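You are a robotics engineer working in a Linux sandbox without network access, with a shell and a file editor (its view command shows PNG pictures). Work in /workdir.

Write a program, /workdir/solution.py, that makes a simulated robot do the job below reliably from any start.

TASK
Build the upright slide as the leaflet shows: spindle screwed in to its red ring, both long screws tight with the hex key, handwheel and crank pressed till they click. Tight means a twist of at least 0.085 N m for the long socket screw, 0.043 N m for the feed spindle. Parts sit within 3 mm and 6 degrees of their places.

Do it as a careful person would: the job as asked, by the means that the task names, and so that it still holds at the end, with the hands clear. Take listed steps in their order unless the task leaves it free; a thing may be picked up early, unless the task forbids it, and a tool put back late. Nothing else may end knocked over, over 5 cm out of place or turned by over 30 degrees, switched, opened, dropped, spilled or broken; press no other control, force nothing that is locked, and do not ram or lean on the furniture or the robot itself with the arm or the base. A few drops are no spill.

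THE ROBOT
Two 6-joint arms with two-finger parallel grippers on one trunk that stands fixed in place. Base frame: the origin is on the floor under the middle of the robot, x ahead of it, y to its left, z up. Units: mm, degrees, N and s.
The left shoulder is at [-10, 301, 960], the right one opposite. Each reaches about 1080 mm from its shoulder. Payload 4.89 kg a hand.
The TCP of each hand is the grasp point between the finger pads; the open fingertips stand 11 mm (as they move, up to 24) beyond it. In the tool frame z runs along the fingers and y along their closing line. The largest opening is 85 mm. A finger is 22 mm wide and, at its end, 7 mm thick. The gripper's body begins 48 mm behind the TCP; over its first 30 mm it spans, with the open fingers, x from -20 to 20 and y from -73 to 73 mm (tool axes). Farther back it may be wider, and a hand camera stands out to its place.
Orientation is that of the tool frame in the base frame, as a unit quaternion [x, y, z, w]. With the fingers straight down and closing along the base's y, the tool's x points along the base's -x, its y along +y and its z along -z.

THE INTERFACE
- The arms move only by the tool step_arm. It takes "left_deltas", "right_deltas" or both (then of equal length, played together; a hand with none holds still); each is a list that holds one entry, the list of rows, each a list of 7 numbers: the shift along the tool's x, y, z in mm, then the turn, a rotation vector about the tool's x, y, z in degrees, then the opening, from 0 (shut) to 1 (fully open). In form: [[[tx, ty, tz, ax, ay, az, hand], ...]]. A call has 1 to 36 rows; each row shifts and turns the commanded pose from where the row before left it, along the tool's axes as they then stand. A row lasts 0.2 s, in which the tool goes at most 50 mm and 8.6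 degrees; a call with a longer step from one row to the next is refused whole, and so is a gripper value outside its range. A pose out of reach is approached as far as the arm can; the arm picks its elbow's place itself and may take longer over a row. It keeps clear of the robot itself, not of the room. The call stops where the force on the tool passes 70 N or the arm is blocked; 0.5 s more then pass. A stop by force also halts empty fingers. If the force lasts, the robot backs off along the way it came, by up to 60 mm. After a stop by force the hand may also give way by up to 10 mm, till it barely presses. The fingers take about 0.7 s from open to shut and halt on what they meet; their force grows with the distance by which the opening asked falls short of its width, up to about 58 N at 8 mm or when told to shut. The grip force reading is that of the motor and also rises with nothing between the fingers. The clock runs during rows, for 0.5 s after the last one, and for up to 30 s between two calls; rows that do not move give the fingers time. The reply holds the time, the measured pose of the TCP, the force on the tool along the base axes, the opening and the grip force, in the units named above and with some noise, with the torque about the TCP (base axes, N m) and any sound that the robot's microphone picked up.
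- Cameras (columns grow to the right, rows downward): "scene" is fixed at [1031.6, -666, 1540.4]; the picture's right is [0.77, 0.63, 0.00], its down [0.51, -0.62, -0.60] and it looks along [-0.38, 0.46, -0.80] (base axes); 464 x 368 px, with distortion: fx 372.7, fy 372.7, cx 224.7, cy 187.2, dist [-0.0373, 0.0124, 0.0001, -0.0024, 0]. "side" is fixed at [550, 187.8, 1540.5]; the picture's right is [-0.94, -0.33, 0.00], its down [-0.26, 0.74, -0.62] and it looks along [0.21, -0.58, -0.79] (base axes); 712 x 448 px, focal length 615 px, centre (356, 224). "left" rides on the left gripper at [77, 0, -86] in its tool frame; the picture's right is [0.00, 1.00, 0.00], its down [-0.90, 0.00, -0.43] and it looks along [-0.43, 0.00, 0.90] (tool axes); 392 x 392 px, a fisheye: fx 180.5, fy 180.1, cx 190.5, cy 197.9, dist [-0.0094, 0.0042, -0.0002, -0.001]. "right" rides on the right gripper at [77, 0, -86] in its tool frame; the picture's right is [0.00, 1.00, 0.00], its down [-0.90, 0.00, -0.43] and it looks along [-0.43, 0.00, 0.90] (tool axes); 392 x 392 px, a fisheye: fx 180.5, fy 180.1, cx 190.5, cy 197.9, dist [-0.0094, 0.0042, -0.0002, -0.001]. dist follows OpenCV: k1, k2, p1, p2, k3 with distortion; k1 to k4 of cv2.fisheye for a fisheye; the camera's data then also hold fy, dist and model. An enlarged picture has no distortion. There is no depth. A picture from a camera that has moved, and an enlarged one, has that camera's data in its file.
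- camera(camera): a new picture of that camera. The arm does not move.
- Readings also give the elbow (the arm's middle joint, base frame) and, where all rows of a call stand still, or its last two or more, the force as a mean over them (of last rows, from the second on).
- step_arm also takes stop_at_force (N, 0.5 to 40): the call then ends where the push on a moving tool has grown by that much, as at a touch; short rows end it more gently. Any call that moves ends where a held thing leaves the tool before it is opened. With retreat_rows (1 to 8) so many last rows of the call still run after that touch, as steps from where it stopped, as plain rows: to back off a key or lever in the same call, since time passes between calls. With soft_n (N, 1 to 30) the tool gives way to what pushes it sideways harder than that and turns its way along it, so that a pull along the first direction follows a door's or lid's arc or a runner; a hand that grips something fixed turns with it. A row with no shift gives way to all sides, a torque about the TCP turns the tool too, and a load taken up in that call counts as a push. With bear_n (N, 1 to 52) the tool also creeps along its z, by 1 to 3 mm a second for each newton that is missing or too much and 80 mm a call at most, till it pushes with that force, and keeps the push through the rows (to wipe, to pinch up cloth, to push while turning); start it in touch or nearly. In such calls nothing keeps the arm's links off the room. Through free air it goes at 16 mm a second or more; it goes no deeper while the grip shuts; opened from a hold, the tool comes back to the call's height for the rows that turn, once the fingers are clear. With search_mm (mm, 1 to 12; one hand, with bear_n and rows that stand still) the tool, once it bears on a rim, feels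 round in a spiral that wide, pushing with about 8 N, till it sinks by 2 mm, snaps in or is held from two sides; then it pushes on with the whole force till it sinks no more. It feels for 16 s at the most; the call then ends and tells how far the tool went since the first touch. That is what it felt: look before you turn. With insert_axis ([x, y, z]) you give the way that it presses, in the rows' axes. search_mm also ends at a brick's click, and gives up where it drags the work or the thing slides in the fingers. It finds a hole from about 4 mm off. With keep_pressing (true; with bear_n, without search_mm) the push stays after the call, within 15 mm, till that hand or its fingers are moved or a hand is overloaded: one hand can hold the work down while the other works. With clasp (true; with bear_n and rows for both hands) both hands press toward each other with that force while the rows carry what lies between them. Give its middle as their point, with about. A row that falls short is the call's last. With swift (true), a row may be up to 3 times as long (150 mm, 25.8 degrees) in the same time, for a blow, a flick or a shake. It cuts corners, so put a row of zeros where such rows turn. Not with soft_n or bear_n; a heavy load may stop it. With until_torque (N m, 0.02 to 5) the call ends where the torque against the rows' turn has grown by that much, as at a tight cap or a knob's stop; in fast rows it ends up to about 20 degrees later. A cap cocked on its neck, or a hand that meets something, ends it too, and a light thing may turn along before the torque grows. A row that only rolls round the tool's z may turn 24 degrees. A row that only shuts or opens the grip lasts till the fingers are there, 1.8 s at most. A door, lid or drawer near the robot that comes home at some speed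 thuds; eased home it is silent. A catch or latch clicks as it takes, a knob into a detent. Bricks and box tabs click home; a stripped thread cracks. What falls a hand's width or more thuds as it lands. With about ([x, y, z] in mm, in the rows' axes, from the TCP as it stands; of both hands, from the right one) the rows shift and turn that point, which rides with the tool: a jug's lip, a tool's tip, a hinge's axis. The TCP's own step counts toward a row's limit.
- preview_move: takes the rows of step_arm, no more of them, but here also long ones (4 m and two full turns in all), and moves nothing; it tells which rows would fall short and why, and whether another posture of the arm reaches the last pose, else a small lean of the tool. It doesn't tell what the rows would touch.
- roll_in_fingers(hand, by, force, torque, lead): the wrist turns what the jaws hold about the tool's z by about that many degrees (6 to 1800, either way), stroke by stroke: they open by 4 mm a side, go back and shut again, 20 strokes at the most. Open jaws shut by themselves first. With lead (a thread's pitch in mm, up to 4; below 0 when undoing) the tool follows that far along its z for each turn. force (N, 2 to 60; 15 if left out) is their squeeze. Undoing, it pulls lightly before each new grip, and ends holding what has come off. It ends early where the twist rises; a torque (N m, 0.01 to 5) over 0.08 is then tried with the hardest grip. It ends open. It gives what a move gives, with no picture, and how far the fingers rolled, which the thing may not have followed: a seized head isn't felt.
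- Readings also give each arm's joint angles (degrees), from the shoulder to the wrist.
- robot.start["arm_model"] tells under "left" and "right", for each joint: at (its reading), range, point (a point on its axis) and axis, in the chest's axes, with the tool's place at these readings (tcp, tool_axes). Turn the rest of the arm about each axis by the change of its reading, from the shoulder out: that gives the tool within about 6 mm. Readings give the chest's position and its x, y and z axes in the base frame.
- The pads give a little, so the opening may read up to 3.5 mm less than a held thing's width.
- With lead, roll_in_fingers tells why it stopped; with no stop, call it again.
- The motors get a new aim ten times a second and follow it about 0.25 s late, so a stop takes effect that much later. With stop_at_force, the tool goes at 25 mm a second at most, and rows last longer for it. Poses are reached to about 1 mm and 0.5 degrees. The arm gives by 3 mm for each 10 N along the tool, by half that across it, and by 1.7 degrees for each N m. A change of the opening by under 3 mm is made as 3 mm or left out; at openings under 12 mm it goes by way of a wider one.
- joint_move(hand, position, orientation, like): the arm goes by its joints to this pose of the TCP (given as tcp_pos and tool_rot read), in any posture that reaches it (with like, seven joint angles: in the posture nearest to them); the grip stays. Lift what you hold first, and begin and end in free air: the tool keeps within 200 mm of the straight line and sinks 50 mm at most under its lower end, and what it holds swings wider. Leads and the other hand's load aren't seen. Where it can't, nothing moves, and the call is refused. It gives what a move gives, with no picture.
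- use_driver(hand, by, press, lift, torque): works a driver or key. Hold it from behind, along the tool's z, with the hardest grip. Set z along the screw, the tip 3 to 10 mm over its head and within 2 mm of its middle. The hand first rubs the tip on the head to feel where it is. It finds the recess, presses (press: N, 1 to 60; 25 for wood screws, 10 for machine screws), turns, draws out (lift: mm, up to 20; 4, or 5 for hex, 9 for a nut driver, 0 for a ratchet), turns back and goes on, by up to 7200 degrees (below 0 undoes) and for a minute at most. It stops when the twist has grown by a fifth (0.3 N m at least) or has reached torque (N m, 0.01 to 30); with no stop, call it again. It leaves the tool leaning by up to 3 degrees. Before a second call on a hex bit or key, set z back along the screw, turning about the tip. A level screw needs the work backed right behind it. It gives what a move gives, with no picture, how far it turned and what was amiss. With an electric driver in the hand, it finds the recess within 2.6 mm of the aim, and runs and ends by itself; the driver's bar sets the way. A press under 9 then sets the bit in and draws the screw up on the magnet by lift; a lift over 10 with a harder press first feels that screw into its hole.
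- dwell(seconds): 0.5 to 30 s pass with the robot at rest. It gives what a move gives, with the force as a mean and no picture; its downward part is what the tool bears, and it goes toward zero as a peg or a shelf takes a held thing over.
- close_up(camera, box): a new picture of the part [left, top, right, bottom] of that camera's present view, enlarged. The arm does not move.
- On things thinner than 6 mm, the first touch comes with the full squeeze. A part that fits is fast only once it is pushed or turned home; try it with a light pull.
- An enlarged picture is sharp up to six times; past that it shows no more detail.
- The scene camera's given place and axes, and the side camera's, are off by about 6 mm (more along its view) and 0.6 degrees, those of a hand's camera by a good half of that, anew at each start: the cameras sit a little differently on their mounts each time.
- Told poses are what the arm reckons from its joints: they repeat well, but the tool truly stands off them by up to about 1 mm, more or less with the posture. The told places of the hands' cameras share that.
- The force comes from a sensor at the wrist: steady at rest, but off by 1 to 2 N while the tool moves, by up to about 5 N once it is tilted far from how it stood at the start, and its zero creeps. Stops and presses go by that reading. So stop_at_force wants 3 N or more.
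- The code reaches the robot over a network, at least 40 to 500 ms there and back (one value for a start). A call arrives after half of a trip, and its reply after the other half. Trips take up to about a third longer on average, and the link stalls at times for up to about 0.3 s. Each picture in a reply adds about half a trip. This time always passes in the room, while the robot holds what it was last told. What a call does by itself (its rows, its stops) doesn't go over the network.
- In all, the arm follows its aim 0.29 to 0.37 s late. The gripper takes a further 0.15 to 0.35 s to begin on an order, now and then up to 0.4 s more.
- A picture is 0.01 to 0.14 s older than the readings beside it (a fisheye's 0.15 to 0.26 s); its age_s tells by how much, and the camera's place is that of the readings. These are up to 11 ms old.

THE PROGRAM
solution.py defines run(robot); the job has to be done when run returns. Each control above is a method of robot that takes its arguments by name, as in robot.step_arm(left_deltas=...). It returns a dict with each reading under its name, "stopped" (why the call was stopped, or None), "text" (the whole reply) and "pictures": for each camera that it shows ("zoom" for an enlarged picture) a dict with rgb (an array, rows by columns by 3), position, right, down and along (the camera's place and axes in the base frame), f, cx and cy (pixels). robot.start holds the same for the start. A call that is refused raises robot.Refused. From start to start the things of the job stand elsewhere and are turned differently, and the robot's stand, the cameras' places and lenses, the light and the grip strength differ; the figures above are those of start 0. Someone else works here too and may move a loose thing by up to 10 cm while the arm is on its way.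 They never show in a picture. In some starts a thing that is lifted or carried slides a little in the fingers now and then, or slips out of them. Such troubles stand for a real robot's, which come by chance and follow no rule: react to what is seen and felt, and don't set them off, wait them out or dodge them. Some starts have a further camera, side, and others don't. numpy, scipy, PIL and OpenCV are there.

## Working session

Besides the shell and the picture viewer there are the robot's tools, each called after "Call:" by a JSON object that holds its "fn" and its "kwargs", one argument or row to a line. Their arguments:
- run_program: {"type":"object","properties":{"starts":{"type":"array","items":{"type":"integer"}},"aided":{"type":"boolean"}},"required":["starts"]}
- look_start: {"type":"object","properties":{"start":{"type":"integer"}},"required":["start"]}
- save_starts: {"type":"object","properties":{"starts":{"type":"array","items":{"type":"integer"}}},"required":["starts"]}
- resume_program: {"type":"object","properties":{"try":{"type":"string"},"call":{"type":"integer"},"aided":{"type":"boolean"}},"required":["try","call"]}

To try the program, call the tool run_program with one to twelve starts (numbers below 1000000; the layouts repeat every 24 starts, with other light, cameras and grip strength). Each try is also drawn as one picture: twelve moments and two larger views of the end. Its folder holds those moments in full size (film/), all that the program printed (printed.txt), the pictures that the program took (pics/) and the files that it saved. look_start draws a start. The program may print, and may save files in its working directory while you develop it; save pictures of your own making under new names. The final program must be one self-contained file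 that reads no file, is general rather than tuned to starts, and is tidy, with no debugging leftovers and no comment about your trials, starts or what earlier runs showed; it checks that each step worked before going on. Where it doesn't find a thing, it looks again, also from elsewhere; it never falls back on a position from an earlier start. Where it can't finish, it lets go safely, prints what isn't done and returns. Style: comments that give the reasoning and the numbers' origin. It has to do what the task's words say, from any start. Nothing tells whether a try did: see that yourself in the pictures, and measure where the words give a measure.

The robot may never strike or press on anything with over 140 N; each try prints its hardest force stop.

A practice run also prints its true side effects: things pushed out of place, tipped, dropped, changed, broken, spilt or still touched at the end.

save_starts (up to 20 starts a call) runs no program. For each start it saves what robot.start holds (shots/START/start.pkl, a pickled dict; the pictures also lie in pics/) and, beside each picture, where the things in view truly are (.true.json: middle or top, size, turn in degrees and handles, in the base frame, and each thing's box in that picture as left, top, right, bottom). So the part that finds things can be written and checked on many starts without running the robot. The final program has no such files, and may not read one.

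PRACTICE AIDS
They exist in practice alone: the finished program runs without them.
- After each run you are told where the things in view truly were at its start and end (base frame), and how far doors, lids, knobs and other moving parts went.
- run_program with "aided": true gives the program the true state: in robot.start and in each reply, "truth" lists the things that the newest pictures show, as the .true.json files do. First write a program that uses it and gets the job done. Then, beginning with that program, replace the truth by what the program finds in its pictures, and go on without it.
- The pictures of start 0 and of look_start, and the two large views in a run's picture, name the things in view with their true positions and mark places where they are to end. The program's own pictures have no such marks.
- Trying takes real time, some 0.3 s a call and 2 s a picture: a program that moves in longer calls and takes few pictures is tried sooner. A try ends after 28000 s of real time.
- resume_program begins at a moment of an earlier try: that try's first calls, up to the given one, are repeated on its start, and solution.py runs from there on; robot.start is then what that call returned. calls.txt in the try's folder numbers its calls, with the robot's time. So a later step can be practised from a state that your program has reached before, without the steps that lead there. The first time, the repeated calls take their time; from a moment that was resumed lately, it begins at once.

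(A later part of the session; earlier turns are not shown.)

```bash
cd /workdir && cat runs/056_start269/log.txt | cut -c1-220 | head -150
```

```text
[  10.7|  4] look tilt 0 dist 270 f 313 cpu 0.3
[  10.7|  4]   match1 fit_racks face q0.89 [ 0.41 12.77 12.08 -4.44] [ 688.01 -138.24  735.56] 
[  13.2|  6] look tilt 0 dist 170 f 675 cpu 0.1
[  15.7|  8] look tilt 0 dist 260 f 832 cpu 0.1
[  18.2| 10] look tilt 22 dist 191 f 959 cpu 0.1
[  20.7| 12] look tilt 22 dist 190 f 621 cpu 0.1
[  24.0| 14] look tilt 28 dist 170 f 568 cpu 0.1
[  27.6| 16] look tilt 35 dist 171 f 823 cpu 0.1
[  32.3| 18] look tilt 0 dist 170 f 639 cpu 0.1
[  39.3| 20] look tilt 0 dist 170 f 646 cpu 0.1
[  39.3| 20] calibrate (array([-1.72,  1.14, -7.97]), array([ 0.  , -0.06,  0.37]), np.float64(740.2462529674873)) cpu 0.1
[  43.0| 22]   settle [-0.25  0.13 -0.35] 0.08
[  46.4| 23] touch 0.6537470325126833 cpu 0.0
[  47.5| 24] calibrate (array([-1.84,  1.34, -8.73]), array([-0.04, -0.  ,  0.33]), np.float64(740.875218741912)) cpu 0.1
[  47.5| 24]   match2 fit_racks face q0.91 [-0.16 -0.04  0.01] [ 685.33 -139.39  740.88] 
[  47.5| 24] attempt ('=======', 'find_bench', [], True) cpu 3.3
[  51.1| 27] look tilt 0 dist 320 f 287 cpu 0.2
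[  53.5| 29] look tilt 0 dist 321 f 288 cpu 0.2
[  56.0| 31] look tilt 0 dist 319 f 295 cpu 0.2
[  58.6| 33] look tilt 0 dist 320 f 295 cpu 0.2
[  61.1| 35] look tilt 0 dist 320 f 295 cpu 0.2
[  63.6| 37] look tilt 0 dist 320 f 295 cpu 0.2
[  66.2| 39] look tilt 0 dist 320 f 295 cpu 0.2
[  68.7| 41] look tilt 0 dist 320 f 295 cpu 0.2
[  71.2| 43] look tilt 0 dist 320 f 294 cpu 0.2
[  75.1| 45] look tilt 0 dist 320 f 291 cpu 0.2
[  85.8| 48] look tilt 0 dist 319 f 288 cpu 0.3
[  88.2| 50] look tilt 0 dist 320 f 288 cpu 0.2
[  88.2| 50] survey [('foot', [794.0, -251.0, 752.0]), ('table', [668.0, -272.0, 762.0]), ('handwheel', [707.0, -401.0, 749.0]), ('head plate', [836.0, -379.0, 749.0]), ('collar', [902.0, -313.0, 747.0]), ('crank', [737.
[ 107.8| 52] look tilt 0 dist 229 f 404 cpu 0.2
[ 107.8| 52]   match3 find_again foot q0.99 [-0.18  0.23 -0.83] [ 794.35 -252.07  740.88] 
[ 107.8| 52] attempt ('=======', 'ready_foot', [], True) cpu 19.0
[ 107.8| 52] attempt ('=======', 'lay_out', [], True) cpu 1.4
[ 112.0| 54] look tilt 0 dist 159 f 827 cpu 0.2
[ 112.0| 54]   match4 inspect column q0.85 [-0.13  0.08] [ 685.31 -139.42  744.88] 
[ 118.3| 57]   settle [  0.46   0.41 -15.  ] 0.57 [-0.04 -0.49 -0.5 ] 0.21
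[ 121.4| 58]     step_arm {'stop_at_force': 6} [685.7, -138.6, 849.2] F [-0.6, -0.1, 0.5] T [0.02, -0.08, 0.0] w 27.9 
[ 125.2| 60] pick ('column', '[ 685.46 -139.19  849.  ] z[-0. -0. -1.] yaw 140', 28, 'w', 13.9, 'hold', '[ -0.12   0.   104.33] z[ 0.  0. -1.] yaw 50') cpu 0.0
[ 134.3| 64] look tilt 0 dist 250 f 413 cpu 0.6
[ 134.3| 64]   match5 find_again foot q1.00 [ 0.01 -0.64  0.22] [ 793.71 -251.84  740.88] 
[ 137.0| 66] look tilt 0 dist 200 f 836 cpu 0.2
[ 137.0| 66]   match6 aim face q0.86 [0.19 0.02] [ 783.64 -230.13  762.88] 
[ 137.0| 67]   match7 hold column q0.95 [-0.22  0.07  0.16 -0.35 -0.08] [ 861.5  -227.24  764.26] 
[ 137.0| 67] measure_hold (True, '[ -0.22   0.41 104.24] z[ 0. -0. -1.] yaw 50') cpu 0.6
[ 142.6| 71]   match8 seat column q0.95 [-0.04] [ 783.45 -229.42  780.79] 
[ 142.6| 71] measure_hold (True, '[ -0.22   0.41 104.2 ] z[ 0. -0. -1.] yaw 50') cpu 0.2
[ 146.7| 73]   settle [  0.22  -0.62 -14.92] 0.39 [-0.48  0.28  0.18] 0.39 [-0.28  0.18 -0.22] 0.39
[ 149.8| 74]     step_arm {'stop_at_force': 8, 'soft_n': 3} [784.3, -230.0, 857.3] F [0.1, 0.0, 0.7] T [-0.01, -0.12, 0.01] w 13.6 stopped in row 13 (right hand): the force on the tool changed by as mu
[ 149.8| 74] lower_onto ('miss', array([0.68, 0.12, 0.22])) cpu 0.8
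[ 154.7| 77] attempt ('=======', 'fit', [('column', -24.0)], True) cpu 2.4
[ 156.9| 79] look tilt 0 dist 160 f 827 cpu 0.2
[ 156.9| 79]   match9 inspect column q0.86 [0.17 0.07] [ 730.31 -139.14  744.88] 
[ 162.7| 82]   settle [  0.13  -0.05 -15.1 ] 0.35 [ 0.43 -0.05  0.1 ] 0.35
[ 165.5| 83]     step_arm {'stop_at_force': 6} [730.5, -139.4, 849.2] F [0.1, -0.1, -0.2] T [0.02, 0.0, 0.01] w 27.5 
[ 169.4| 85] pick ('column', '[ 730.43 -139.45  849.  ] z[-0.  0. -1.] yaw 0', 28, 'w', 13.9, 'hold', '[  0.6    0.   104.22] z[-0.01  0.   -1.  ] yaw -90') cpu 0.0
[ 174.0| 88] look tilt 0 dist 250 f 413 cpu 0.2
[ 174.0| 88]   match10 find_again foot q1.00 [ 0.1  -0.01 -0.11] [ 793.7  -251.95  740.88] 
[ 176.7| 90] look tilt 0 dist 200 f 822 cpu 0.2
[ 176.7| 90]   match11 aim face q0.87 [0.44 0.07] [ 804.44 -273.57  762.88] 
[ 176.7| 91]   match12 hold column q0.89 [ 0.11 -0.1   0.09 -0.48 -0.1 ] [ 884.14 -277.68  765.38] 
[ 176.7| 91] measure_hold (True, '[  0.26  -0.28 104.12] z[-0.01  0.01 -1.  ] yaw -90') cpu 0.5
[ 182.2| 95]   match13 seat column q0.91 [-0.09] [ 805.73 -274.2   780.88] 
[ 182.2| 95] measure_hold (True, '[  0.26  -0.28 104.03] z[-0.01  0.01 -1.  ] yaw -90') cpu 0.2
[ 184.6| 96]   settle [ -1.32   0.75 -15.  ] 0.49 [ 0.28 -0.15  0.7 ] 0.49
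[ 187.8| 97]     step_arm {'stop_at_force': 8, 'soft_n': 3} [803.8, -273.3, 857.1] F [0.7, -0.3, 0.0] T [-0.05, -0.22, 0.01] w 13.9 stopped in row 13 (right hand): the force on the tool changed by as mu
[ 187.8| 97] lower_onto ('miss', array([ 0.32, -0.25,  0.2 ])) cpu 0.7
[ 192.8|100] attempt ('=======', 'fit', [('column', 24.0)], True) cpu 1.8
[ 198.0|104] look tilt 0 dist 159 f 817 cpu 0.3
[ 198.0|104]   match14 find_again buffer ring q0.97 [-0.19 -0.54] [ 810.32 -458.81  740.88] 
[ 205.1|108]   settle [ -0.48  -0.41 -15.19] 0.16 [0.32 0.19 0.31] 0.16
[ 207.9|109]     step_arm {'stop_at_force': 6} [809.5, -458.8, 764.7] F [-0.3, -0.1, -0.2] T [0.02, -0.03, 0.0] w 38.1 
[ 211.2|111] pick ('buffer ring', '[ 810.32 -458.81  764.81] z[ 0.  0. -1.] yaw 0', 38, 'w', 23.1, 'hold', '[-0.97  0.   23.72] z[ 0. -0. -1.] yaw 0') cpu 0.0
[ 216.5|114] look tilt 0 dist 251 f 447 cpu 0.2
[ 216.5|114]   match15 find_again foot q0.99 [-0.11 -0.21  0.36] [ 793.49 -251.6   740.88] 
[ 218.8|116] look tilt 0 dist 140 f 831 cpu 0.2
[ 218.8|116]   match16 aim face q0.88 [ 0.48 -0.17] [ 783.73 -230.06  852.88] 
[ 221.6|118]   match17 hold buffer ring q0.91 [-0.    0.17  1.72 -0.37 -0.05] [ 783.96 -230.73  870.52] 
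[ 221.6|118] measure_hold (True, '[-1.22  0.17 23.67] z[-0.03 -0.   -1.  ] yaw 0') cpu 0.7
[ 228.0|121]   settle [ -0.24   0.67 -14.65] 1.76 [ 0.19 -0.49 -0.19] 0.28 [ 0.29 -0.39 -0.09] 0.28 [-0.01  0.01 -0.59] 0.28
[ 231.9|122]     step_arm {'stop_at_force': 8, 'soft_n': 3} [782.4, -229.7, 857.7] F [-0.1, -0.5, 0.1] T [0.07, -0.01, 0.01] w 23.1 
[ 235.7|123]     step_arm {'stop_at_force': 8, 'soft_n': 3} [781.7, -229.4, 834.4] F [-0.7, -0.4, -0.1] T [0.06, -0.11, 0.01] w 23.1 
[ 239.6|124]     step_arm {'stop_at_force': 8, 'soft_n': 3} [782.5, -229.5, 812.0] F [0.5, 0.2, -0.3] T [-0.03, 0.08, 0.01] w 23.1 
[ 239.6|124] lower_onto ('miss', array([ 0.51, -0.01,  1.49])) cpu 0.8
[ 248.4|130] look tilt 0 dist 250 f 428 cpu 0.3
[ 248.4|130] attempt ('=======', 'fit', [('buffer ring', -24.0)], True) cpu 2.3
[ 252.6|133] look tilt 0 dist 190 f 807 cpu 0.2
[ 252.6|133]   match18 find_again buffer ring q0.95 [-0.12 -1.08] [ 620.24 -123.5   740.88] 
[ 261.0|138]   settle [  0.04   0.1  -14.69] 0.17 [-0.16  0.1  -0.39] 0.17
[ 264.0|139]     step_arm {'stop_at_force': 6} [620.7, -123.4, 765.0] F [-0.1, -0.5, 0.0] T [0.06, -0.02, 0.01] w 38.1 
[ 267.3|141] pick ('buffer ring', '[ 620.24 -123.5   764.81] z[ 0. -0. -1.] yaw -20', 38, 'w', 24.1, 'hold', '[ 0.34  0.   24.13] z[ 0.  0. -1.] yaw -20') cpu 0.1
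[ 274.4|144] look tilt 0 dist 250 f 449 cpu 0.6
[ 274.4|144]   match19 find_again foot q0.99 [ 0.04 -0.28  0.37] [ 793.21 -251.23  740.88] 
[ 276.9|146] look tilt 0 dist 139 f 830 cpu 0.2
[ 276.9|146]   match20 aim face q0.89 [ 0.48 -0.54] [ 803.96 -273.46  852.88] 
[ 279.5|148]   match21 hold buffer ring q0.90 [ 0.01  0.24 -0.43 -0.48 -0.07] [ 804.49 -274.19  870.75] 
[ 279.5|148] measure_hold (True, '[-0.16  0.24 24.05] z[ 0.01  0.   -1.  ] yaw -20') cpu 0.7
[ 287.8|152]   settle [ -0.52   0.73 -14.87] 0.35 [-0.02 -0.37  0.03] 0.35 [ 0.08 -0.37 -0.07] 0.35 [-0.02 -0.37 -0.47] 0.35 [-0.12 -0.37 -0.17] 0.35
[ 291.6|153]     step_arm {'stop_at_force': 8, 'soft_n': 3} [803.9, -273.6, 857.7] F [-1.0, -0.6, 0.2] T [0.08, -0.16, 0.0] w 22.8 
[ 295.4|154]     step_arm {'stop_at_force': 8, 'soft_n': 3} [803.4, -273.0, 834.5] F [-0.4, -0.6, -0.1] T [0.09, -0.07, 0.01] w 22.8 
[ 299.3|155]     step_arm {'stop_at_force': 8, 'soft_n': 3} [805.3, -274.0, 812.3] F [-0.7, -0.4, -0.6] T [0.05, -0.1, 0.01] w 22.8 
[ 299.3|155] lower_onto ('miss', array([ 1.52, -0.23,  1.37])) cpu 0.8
[ 308.2|161] look tilt 0 dist 251 f 448 cpu 0.2
[ 308.2|161] attempt ('=======', 'fit', [('buffer ring', 24.0)], True) cpu 2.7
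[ 312.0|164] look tilt 0 dist 160 f 480 cpu 0.2
[ 312.0|164]   match22 find_again table q0.97 [-0.01 -0.15 -0.49] [ 664.34 -271.79  740.88] 
[ 312.0|164]   match23 find_again face q0.81 [ 0.17 -8.01  0.68] [ 664.4  -271.78  740.88] 
[ 319.1|167]   settle [ -0.5    0.03 -14.32] 0.30 [ 0.2  -0.37 -0.42] 0.30
[ 322.1|168]     step_arm {'stop_at_force': 6} [668.0, -271.8, 783.1] F [-0.8, -0.4, -1.1] T [0.06, -0.12, 0.01] w 47.9 
[ 325.2|170] pick ('table', '[ 668.3  -272.37  782.78] z[-0. -0. -1.] yaw -98', 48, 'w', 34.0, 'hold', '[-0.56 -4.   42.32] z[ 0. -0. -1.] yaw -180') cpu 0.0
[ 333.5|173] look tilt 0 dist 250 f 450 cpu 0.3
[ 333.5|173]   match24 find_again foot q0.99 [-0.15  0.92 -0.93] [ 794.13 -252.16  740.88] 
[ 335.8|175] look tilt 0 dist 169 f 562 cpu 0.2
[ 335.8|175]   match25 aim face q0.86 [0.05 0.32] [ 783.97 -230.12  852.88] 
[ 335.8|175]   match26 aim face q0.92 [0.18 0.7 ] [ 804.53 -273.18  852.88] 
[ 338.6|177]   match27 hold table q0.95 [-0.13 -0.1   0.25  0.34 -0.27  1.86] [ 793.44 -251.59  870.1 ] 
[ 338.6|177] measure_hold (True, '[-0.68 -3.7  44.19] z[-0. -0. -1.] yaw -180') cpu 0.7
[ 341.4|178]   settle [  0.75  -0.03 -14.23] 0.56 [ 0.02 -0.05  0.34] 0.38
[ 345.2|179]     step_arm {'stop_at_force': 8, 'soft_n': 3} [791.1, -253.9, 875.7] F [-0.8, 0.0, -1.4] T [0.0, -0.11, 0.0] w 33.7 
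[ 349.0|180]     step_arm {'stop_at_force': 8, 'soft_n': 3} [791.4, -253.8, 851.7] F [0.0, -0.5, -1.7] T [0.07, 0.03, 0.02] w 33.7 
[ 352.9|181]     step_arm {'stop_at_force': 8, 'soft_n': 3} [791.8, -254.1, 827.7] F [-0.8, -1.1, -1.9] T [0.15, -0.08, 0.0] w 33.7 
[ 355.9|182]     step_arm {'stop_at_force': 8, 'soft_n': 3} [791.5, -254.1, 815.8] F [-0.4, -0.4, 0.7] T [0.08, -0.02, 0.01] w 33.7 stopped in row 12 (right hand): the force on the tool changed by as mu
[ 355.9|182] lower_onto ('miss', array([ 0.6 , -0.12,  0.77])) cpu 0.8
[ 360.6|185] attempt ('=======', 'fit', [('table', 0)], True) cpu 2.1
[ 364.5|188] look tilt 0 dist 190 f 832 cpu 0.2
[ 364.5|188]   match28 inspect spindle q0.64 [1.17 0.06] [ 775.32 -138.67  744.88] 
[ 372.6|192]   settle [ -0.3    0.1  -15.09] 0.21 [ 0.4  -0.6   0.31] 0.21 [-0.2  -0.3  -0.09] 0.21
[ 375.7|193]     step_arm {'stop_at_force': 6} [775.5, -139.2, 830.1] F [-0.2, -0.7, -0.3] T [0.08, -0.05, 0.01] w 24.5 
[ 379.6|195] pick ('spindle', '[ 775.4  -140.4   830.01] z[-0.    0.02 -1.  ] yaw 110', 24, 'w', 9.9, 'hold', '[ 0.96 -0.   85.32] z[ 0. -0. -1.] yaw 20') cpu 0.0
[ 385.1|198] look tilt 0 dist 250 f 413 cpu 0.3
[ 385.1|198]   match29 find_again foot q1.00 [ 0.03 -0.62  0.44] [ 793.51 -251.72  740.88] 
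[ 387.7|200] look tilt 0 dist 140 f 831 cpu 0.2
[ 387.7|200]   match30 aim face q0.88 [ 1.17 -0.02] [ 794.68 -251.74  812.88] 
[ 387.7|201]   match31 hold spindle q0.86 [-0.26  0.2   1.04  0.07 -1.61] [ 869.89 -248.95  774.91] 
[ 387.7|201] measure_hold (True, '[ 2.29  0.51 83.7 ] z[-0.02 -0.   -1.  ] yaw 20') cpu 0.6
[ 392.6|204]   match32 seat spindle q0.86 [0.02] [ 794.83 -251.52  830.86] 
[ 392.6|204] measure_hold (True, '[ 2.29  0.51 83.72] z[-0.02 -0.   -1.  ] yaw 20') cpu 0.2
[ 394.9|205]   settle [ -0.24  -0.15 -14.98] 0.21 [-0.04 -0.25  0.02] 0.21
[ 396.8|206]     step_arm {'stop_at_force': 8, 'soft_n': 3} [795.6, -251.5, 896.1] F [-0.8, -0.6, 0.2] T [0.09, -0.13, 0.01] w 9.9 stopped in row 7 (right hand): the force on the tool changed by as muc
[ 396.8|207]   match33 seat spindle q0.83 [-0.02] [ 794.81 -251.43  812.38] 
[ 396.8|207] measure_hold (True, '[ 2.29  0.51 83.7 ] z[-0.02 -0.   -1.  ] yaw 20') cpu 0.2
[ 399.1|208]   settle [ 0.66 -0.25  2.  ] 0.21 [0.23 0.15 0.4 ] 0.23
[ 401.0|209]     step_arm {'stop_at_force': 8, 'soft_n': 3} [796.4, -251.7, 896.2] F [0.0, -0.2, 0.6] T [0.08, -0.15, 0.01] w 9.9 stopped in row 7 (right hand): the force on the tool changed by as muc
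[ 401.0|210]   match34 seat spindle q0.80 [-0.08] [ 795.81 -251.62  812.55] 
[ 401.0|210] measure_hold (True, '[ 2.29  0.51 83.62] z[-0.02 -0.   -1.  ] yaw 20') cpu 0.2
[ 403.3|211]   settle [-1.51  0.64  2.  ] 0.25 [0.26 0.04 0.5 ] 0.21
[ 405.0|212]     step_arm {'stop_at_force': 8, 'soft_n': 3} [795.2, -251.1, 896.4] F [-0.4, 0.1, -1.8] T [-0.03, -0.11, -0.01] w 9.9 stopped in row 6 (right hand): the force on the tool changed by as muc
[ 405.0|213]   match35 seat spindle q0.80 [-0.01] [ 794.42 -251.04  812.75] 
[ 405.0|213] measure_hold (True, '[ 2.29  0.51 83.62] z[-0.02 -0.   -1.  ] yaw 20') cpu 0.2
[ 407.3|214]   settle [-0.14 -1.34  2.  ] 0.21 [ 0.06 -0.08  0.2 ] 0.24
[ 409.0|215]     step_arm {'stop_at_force': 8, 'soft_n': 3} [795.2, -252.4, 896.5] F [-0.2, 0.6, -1.5] T [0.04, -0.07, 0.01] w 9.9 stopped in row 6 (right hand): the force on the tool changed by as muc
```

```bash
cd /workdir && sed -n 296,665p p6_job.py
```

```text
        room = bench.room(spots, [part]) - np.sort(part.shape.high - part.shape.low)[1] / 2
        fixed = hand.obstacles(ignore=bench.parts)
        arm_room = [hand.arm_gap(tool_pose(spot + 30 * Z, 0), fixed, 30) for spot in spots]
        usable = (reach > 520) & (reach < 840) & (room > 12) & (np.array(arm_room) > ARM_MARGIN + 8)
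        cost = length(spots - part.middle) - 6 * np.minimum(room, 60) + 2 * np.maximum(reach - 760, 0)
        return spots[usable][np.argsort(cost[usable])][:60]

    def free_places(self, part):
        """Poses at those points, the right way up."""
        rest = rests(part.name)[0]
        yaw = heading(part.pose[:3, :3] @ rest[0, :3])
        return [upright(spot, yaw + spin) @ rest
                for spot in self.free_spots(part) for spin in sorted(range(-150, 181, 30), key=abs)]

    def any_grasps(self, part, leans=ANY_LEAN):
        """Grasps that will do for moving a part; the hand leans and the arm comes as close as need be."""
        for margin, grip in itertools.product((ARM_MARGIN, ARM_MARGIN / 2), GRIPS[part.name]):
            yield from itertools.islice(grasps(self.hand, part, leans, grip, margin), 6)

    def find_move(self, part, suits, places=None):
        """A grasp and a place with which a loose part can be moved to where it `suits`, or None."""
        options = list(itertools.islice(filter(self.is_usable, self.any_grasps(part)), 6))
        for place in (places or self.free_places(part)) * bool(options):
            if self.bench.gap(part, place) > 10:
                grasp = next((grasp for grasp in options if best_placing(
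                    self.hand, part, grasp.hold, grasp.width, [place], HOVER) is not None), None)
                if grasp is not None and suppose(part, suits, pose=place):
                    return grasp, place
        return None

    def move(self, part, suits):
        """Moves a loose part that has just been inspected to where it `suits`; False if it can't."""
        found = self.find_move(part, suits)
        if found:
            self.pick(part, found[0])
            self.set_down([found[1]])
        return bool(found)

    def relocate(self, part, suits):
        """Moves a loose part to where it `suits`, or else moves what stands in the way of that."""
        if self.move(part, suits):
            return
        for other in sorted([self.key, *self.loose()], key=lambda other: length(other.middle - part.middle)):
            # The key goes back to its rack afterward, so the new place has to suit with it there.
            wanted = functools.partial(suppose, other, suits, pose=other.pose) if other.hole else suits
            found = other is not part and suppose(other, functools.partial(self.find_move, part, wanted),
                                                  pose=shift(-500 * Z) @ other.pose)
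            if not found:
                continue
            is_free = functools.partial(self.find_move, part, wanted, [found[1]])
            if other.hole:
                self.park_key(part, is_free)
                self.inspect(part)
                self.move(part, wanted)
                return self.return_key()
            self.inspect(other)
            if self.move(other, is_free):
                return
        self.bad_grasps.clear()
        raise Unreachable(f"the {part.name} is out of reach")

    def park_key(self, part, is_free):
        """Stands the key where it leaves a part free: in its rack, or in the loose head plate."""
        key = self.key
        plates = [plate for plate in self.loose() if plate.name == "head plate" and plate is not part]

        def options():
            holes = [key.hole, *self.bench.free_holes("screw")]
            holes += [Hole(plate.pose @ shift(x * X), plate.shape.high[2], PLATE_HOLE)
                      for plate in plates for x in BOTH_COLUMNS]
            for hole, spin in itertools.product(holes, (90, -90, 0)):
                if (any(self.plans(key, self.places_in(hole, [spin]), hole.depth + 12))
                        and suppose(key, is_free, pose=hole.pose @ turn(Z, spin))):
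                    yield hole, [spin]

        if plates and not any(options()):
            self.inspect(plates[0])
            self.move(plates[0], lambda: any(options()))
        self.stand(key, list(options()))

    def placing(self, places, lift):
        hand = self.hand
        place = best_placing(hand, hand.held, hand.hold, hand.width, places, lift)
        if place is None:
            raise Setback(f"no room to put the {hand.held.name} in place")
        return place

    def check_hold(self):
        """Measures the held part; against another background if it doesn't stand out, or after a setback."""
        hand = self.hand
        for spin in (0, 50, -100)[self.tries % 2:]:
            if spin:
                hand.travel(hand.raised(turn(Z, spin, hand.pose[:3, 3]) @ hand.pose, hand.pose[2, 3] + 20))
            if hand.measure_hold():
                return
        hand.is_askew = True
        raise Setback(f"the {hand.held.name} is not to be made out in the fingers")

    def hover(self, place, entry):
        """Brings the held part over a place, and measures it there: it may have slid on the way."""
        hand = self.hand
        for _ in range(3):
            before = hand.hold
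            poses = [shift((entry + gap) * Z) @ place @ inverse(before) for gap in (18, 12)]
            hand.travel(next(filter(hand.posture, poses), poses[-1]))
            if not hand.measure_hold(is_at_seat=True):
                self.check_hold()
            elif length((hand.hold - before)[:3, 3]) < 2:
                return
        raise Setback(f"the {hand.held.name} does not stay put in the fingers")

    def descend(self, goal):
        """Lowers the held part toward a pose until it is felt.

        Over a long way the arm drifts by enough to lean the loose slide, so that is taken in
        stages, each of which brings the gripped spot back into line.
        """
        hand, part = self.hand, self.hand.held
        spot, aside = GRIPS[part.name][0].spot, 0 * X
        distance = part.position[2] - goal[2, 3]
        stages = int(distance / 30) + 1
        for _ in range(stages):
            if hand.line(shift(aside - distance / stages * Z) @ hand.pose, 1.6, stop_at_force=8, soft_n=3):
                return
            aside = (carry(goal, spot) - carry(part.pose, spot)) * [1, 1, 0]

    def lower_onto(self, place, entry, is_rest=True):
        """Lowers the held part to a place that it starts to enter `entry` higher.

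        The hand is sent well below a place where the part should come to rest, so that it is
        felt there.  If it is held up on the way, it is lifted a little and tried slightly aside.
        """
        hand, part = self.hand, self.hand.held
        if part.shape.is_rod:
            self.check_hold()  # while its tip is still clear of the seat
        self.hover(place, entry)
        height, slack = entry + 1, min(3, 0.7 * entry)
        # A rod that was taken up lying may be tipped toward the camera, which hardly shows.
        across = np.cross(Z, hand.pose[:3, 1])
        wider = [miss * across for miss in (2, -2, 3.5, -3.5) if part.shape.is_rod and hand.pose[2, 2] > -0.9]
        for nudge in NUDGES + wider:
            hand.settle(shift(nudge + (height + 2) * Z) @ place @ inverse(hand.hold), hand.hold[:3, 3])
            self.descend(shift(nudge - 9 * is_rest * Z) @ place)
            if part.position[2] - place[2, 3] >= slack:
                hand.measure_hold(is_at_seat=True)  # it may have slid, or been turned by a touch on the rim
            height = part.position[2] - place[2, 3]
            if abs(height) < slack:
                return
            if height < 0:
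                break
        if part.name in ("spindle", "screw") and height < 10:
            # A thread catches at the first touch, and would bring the whole slide along.
            hand.line(turn(Z, 100, part.position) @ hand.pose)
        hand.rise(entry + 18 - height, step=5)
        raise Setback(f"the {part.name} does not go home")

    def let_go(self, place, gap=RELEASE_GAP):
        hand = self.hand
        part, hand.held = hand.held, None
        hand.pause()  # a part that is let go while it still rocks may jump
        hand.set_fingers(min(hand.width + 2 * gap + 1, FULL_OPENING))
        part.pose = place
        hand.back_off()

    def set_down(self, places):
        """Puts the held part on the mat, at the first of the places that has room for the hand."""
        hand = self.hand
        place = next((place for place in places if best_placing(
            hand, hand.held, hand.hold, hand.width, [place], HOVER) is not None), None)
        if place is None:
            raise Setback(f"no room to put the {hand.held.name} down")
        hand.travel(shift(18 * Z) @ place @ inverse(hand.hold))
        hand.measure_hold()
        hand.settle(shift(10 * Z) @ place @ inverse(hand.hold), within=1)
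        if not hand.lower(20, force=6, step=1.6):
            raise Setback("the mat was not felt")
        self.let_go(place)

    def places_in(self, hole, spins):
        straight_or_tipped = hole.pose, self.tipping(hole) @ hole.pose
        return [pose @ turn(Z, spin) for pose in straight_or_tipped for spin in spins]

    def stand(self, part, options):
        """Stands a part in a hole: the first of the options (hole, spins) that the hand can manage."""
        hand = self.hand
        for hole, spins in options:
            places, lift = self.places_in(hole, spins), hole.depth + 12
            if hand.held is not part:
                if part.hole and not any(self.plans(part, places, lift)):
                    continue
                self.fetch(part, places, lift)
            place = best_placing(hand, part, hand.hold, hand.width, places, lift)
            if place is not None:
                mouth = Thing(hole.mouth, hole.pose @ shift(hole.depth * Z))
                place = self.aim([mouth], place @ inverse(hand.hold)) @ place
                self.origin = place, hole  # if it slips now, that is where it is likely to land
                self.lower_onto(place, hole.depth)
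                part.hole = hole
                return self.let_go(place)
        raise Unreachable(f"no hole to stand the {part.name} in")

    def rack(self, part):
        self.stand(part, [(hole, EVERY_SPIN) for hole in self.bench.free_holes(part.name)])

    def return_key(self):
        """Puts the key back as it stood at first, unless it is there."""
        key, home = self.key, self.bench.holes["key"][0]
        for _ in range(3):
            if key.hole is home and length(rotation_between(key.pose, home.pose)) < 20:
                return
            # If it is held the wrong way for that, it goes in as it can and is taken anew.
            self.stand(key, [(home, [0]), (home, EVERY_SPIN)])
        raise Setback("the key does not go back as it stood")

    def laying_poses(self, lean):
        """The poses, the roomiest first, in which the leaning hand or its load all but touches the mat."""
        hand, part, options = self.hand, self.hand.held, []
        obstacles, with_bench = hand.obstacles(ignore=self.bench.fixtures[:1]), hand.obstacles()
        load = carry(hand.hold, part.shape.surface(8))
        opening = round(min(hand.width + 2 * TOPPLE_GAP, FULL_OPENING))
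        low = carry(tool_pose((0, 0, 0), 0, lean), np.vstack([gripper(opening)[1], load]))[:, 2].min()
        for spot, yaw in itertools.product(self.free_spots(part), range(0, 360, 20)):
            pose = tool_pose(spot + (2 - low) * Z, yaw, lean)
            pose = shift((spot - carry(pose, load).mean(0)) * [1, 1, 0]) @ pose
            is_on_mat = self.bench.inset(carry(pose, load)).min() > 30
            if is_on_mat and hand.arm_gap(pose, with_bench) >= ARM_MARGIN:
                gap = hand.clearance(pose, obstacles, opening, load, 25)
                options += [(gap + min(self.bench.room(spot, [part]), 90) / 2, pose)] * int(gap > 8)
        return [pose for _, pose in sorted(options, key=lambda option: -option[0])]

    def shed(self):
        """Lays a part that is held askew on the mat by feel, as nearly the right way up as may be."""
        hand, part = self.hand, self.hand.held
        for lean in sorted(LAYING_LEANS, key=lambda lean: abs(topple(part.name, leaning(hand.hold, lean)))):
            for pose in self.laying_poses(lean)[:12]:
                height = max(HOVER, hand.pose[2, 3] - pose[2, 3])
                above = shift(height * Z) @ pose
                if hand.posture(above) and hand.route(above) is not None:
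                    hand.travel(above)
                    hand.lower(height + 30, force=5, step=2.5)
                    part.has_fallen = True
                    self.let_go(part.pose, TOPPLE_GAP)
                    hand.rise(60, stop_at_force=10)
                    return hand.set_fingers(0)
        raise Setback(f"no room to put the {part.name} down")

    def recover(self, part):
        """Finds a part that has fallen, and gets it to lie on the mat as a loose part should."""
        for _ in range(5):
            if part.hole:
                self.inspect(part)
                break
            pose = self.look_for(part, part.pose)
            if pose is None:
                self.lose(part)
                raise Setback(f"the {part.name} is not where it was")
            part.pose = pose
            # The third row of a pose holds its tilt and its height.
            lies_flat = any(np.allclose(pose[2] - [0, 0, 0, self.bench.height], rest[2], atol=0.02)
                            for rest in rests(part.name))
            if lies_flat and topple(part.name, pose) < 0.5:
                break
            self.rescue(part)
        else:
            raise Setback(f"the {part.name} does not come to lie properly")
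        part.has_fallen = False

    def rescue(self, part):
        """Lays a part that has toppled or lies on top of something on a clear spot.

        Taken up with the hand leaning one way and let go with it leaning the other, it turns by
        up to 120 degrees, after which even one that was on its back drops the right way up.
        """
        def rights_it(grasp):
            return min(topple(part.name, leaning(grasp.hold, lean)) for lean in LAYING_LEANS) < 0.7

        options = self.any_grasps(part)
        if topple(part.name, part.pose) > 0.5:
            righting = (grasp for lean in (45, -45, 35, -35, 20, -20)
                        for grasp in self.any_grasps(part, [lean]))
            options = itertools.chain(filter(rights_it, righting), options)
        grasp = next(filter(self.is_usable, options), None)
        try:
            if grasp is None:
                self.bad_grasps.clear()
                raise Setback(f"no way to take hold of the {part.name}")
            self.pick(part, grasp)
        except Setback:
            part.missed_at.append(part.position)
            if len(part.missed_at) % 2 == 0:  # it may be something else that lies here
                self.lose(part)
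            raise
        self.hand.is_askew = True
        self.shed()

    def put_away(self):
        """Frees the hand of what it holds."""
        part = self.hand.held
        if part is None:
            return
        if self.hand.is_askew:  # so high up, it clears all else however it hangs
            self.hand.rise(max(self.bench.height + 300 - self.hand.pose[2, 3], 0), stop_at_force=10)
            self.shed()
        elif part is self.key:
            self.return_key()
        elif part.name in RACK_HOLES:
            self.rack(part)
        else:
            self.set_down(self.free_places(part))


# ---------------------------------------------------------------------------------------- job

# Where a part goes on the foot: its x, the height of its underside when home and when it first
# meets its seat, the faces to aim by with their x and height, and the ways it may be turned.
Seat = namedtuple("Seat", "kind x home entry marks spins", defaults=[EVERY_SPIN])
COLUMN_TOPS = [(COLUMN_TOP, x, 112) for x in BOTH_COLUMNS]
COLUMN_SEATS = [Seat("column", x, 12, 22, [(FOOT_HOLE, x, 22)]) for x in BOTH_COLUMNS]
RING_SEATS = [Seat("buffer ring", x, 22, 112, [(COLUMN_TOP, x, 112)]) for x in BOTH_COLUMNS]
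TABLE_SEAT = Seat("table", 0, 30, 112, COLUMN_TOPS, [0])
SPINDLE_SEAT = Seat("spindle", 0, 70, 72, [(NUT_MOUTH, 0, 72)])
THRUST_SEAT = Seat("thrust ring", 0, 104.5, 146, COLUMN_TOPS)
PLATE_SEAT = Seat("head plate", 0, 108, 146, COLUMN_TOPS, [0, 180])
SCREW_SEATS = [Seat("screw", x, 12, 124, [(PLATE_HOLE, x, 124)]) for x in BOTH_COLUMNS]
COLLAR_SEAT = Seat("collar", 0, 124, 146, [(SPINDLE_TOP, 0, 146)])
WHEEL_SEAT = Seat("handwheel", 0, 138.2, 146, [(COLLAR_TOP, 0, 136)], [0])
CRANK_SEAT = Seat("crank", CRANK_OFFSET, 146, 153, [(CRANK_HOLE, CRANK_OFFSET, 153)])
FINISHED_SLIDE = Shape().solid((-58, 58), (-38, 38), (0, 22)).solid((-44, 44), (-32, 32), (0, 160))
RING_FALL = 24  # the palm would meet the column's top 18 mm before a buffer ring is down
# Threads: the way down to the stop, the pitch, and a twist of about twice what counts as tight.
SPINDLE_TRAVEL, SPINDLE_PITCH, SPINDLE_TWIST = 9.0, 1.5, 0.1
SCREW_TRAVEL, SCREW_PITCH, SCREW_TWIST, SOCKET_DEPTH = 6.0, 1.0, 0.15, 4.0
STROKE_START, STROKE = 160, 300  # five flats of the hexagon, so the key fits again where it began
PRESS_FORCES = (25, 38, 50)  # push fits take up to 45 N
ATTEMPTS = 12


class Job(Handler):
    """The steps of the leaflet."""

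    def has_room(self):
        """Whether the hand can fit the table, lift the screws in and turn the key where the foot stands."""
        hand, pose = self.hand, self.foot.pose
        obstacles = hand.obstacles(ignore=[self.foot])

        def is_clear(x, z, yaws, room):
            tools = (pose @ tool_pose((x, 0, z), yaw) for yaw in yaws)
            return (hand.clearance(tool, obstacles, 68, None, room, ARM_MARGIN + 8) >= room for tool in tools)

        yaws = heading(pose[:3, 3] - hand.shoulder) - heading(pose[:3, 0]) + np.arange(-150, 151, 60)
        # The TCP's heights over the foot's underside: at the key, at a lifted screw and at the table.
        return (all(all(is_clear(x, 230, yaws, 15)) for x in BOTH_COLUMNS)
                and all(sum(is_clear(x, 310, yaws, 15)) > 3 for x in BOTH_COLUMNS)
                and any(is_clear(0, 73, (0, 180), 5)))

    def has_spare_room(self):
        """Whether the foot has room even if it is set down a little off its place."""
        return all(suppose(self.foot, self.has_room, pose=shift(3 * way) @ self.foot.pose)
                   for way in (X, -X, Y, -Y))

    def ready_foot(self):
        self.put_away()
        self.return_key()
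        for _ in range(4):
            self.inspect(self.foot)
            if self.has_room():
                # The foot is labelled on both sides, so the slots may as well face the robot.
                if self.foot.pose[:3, 1] @ (self.foot.position - self.hand.shoulder) < 0:
                    self.foot.pose = self.foot.pose @ turn(Z, 180)
                self.built = [self.foot]
```

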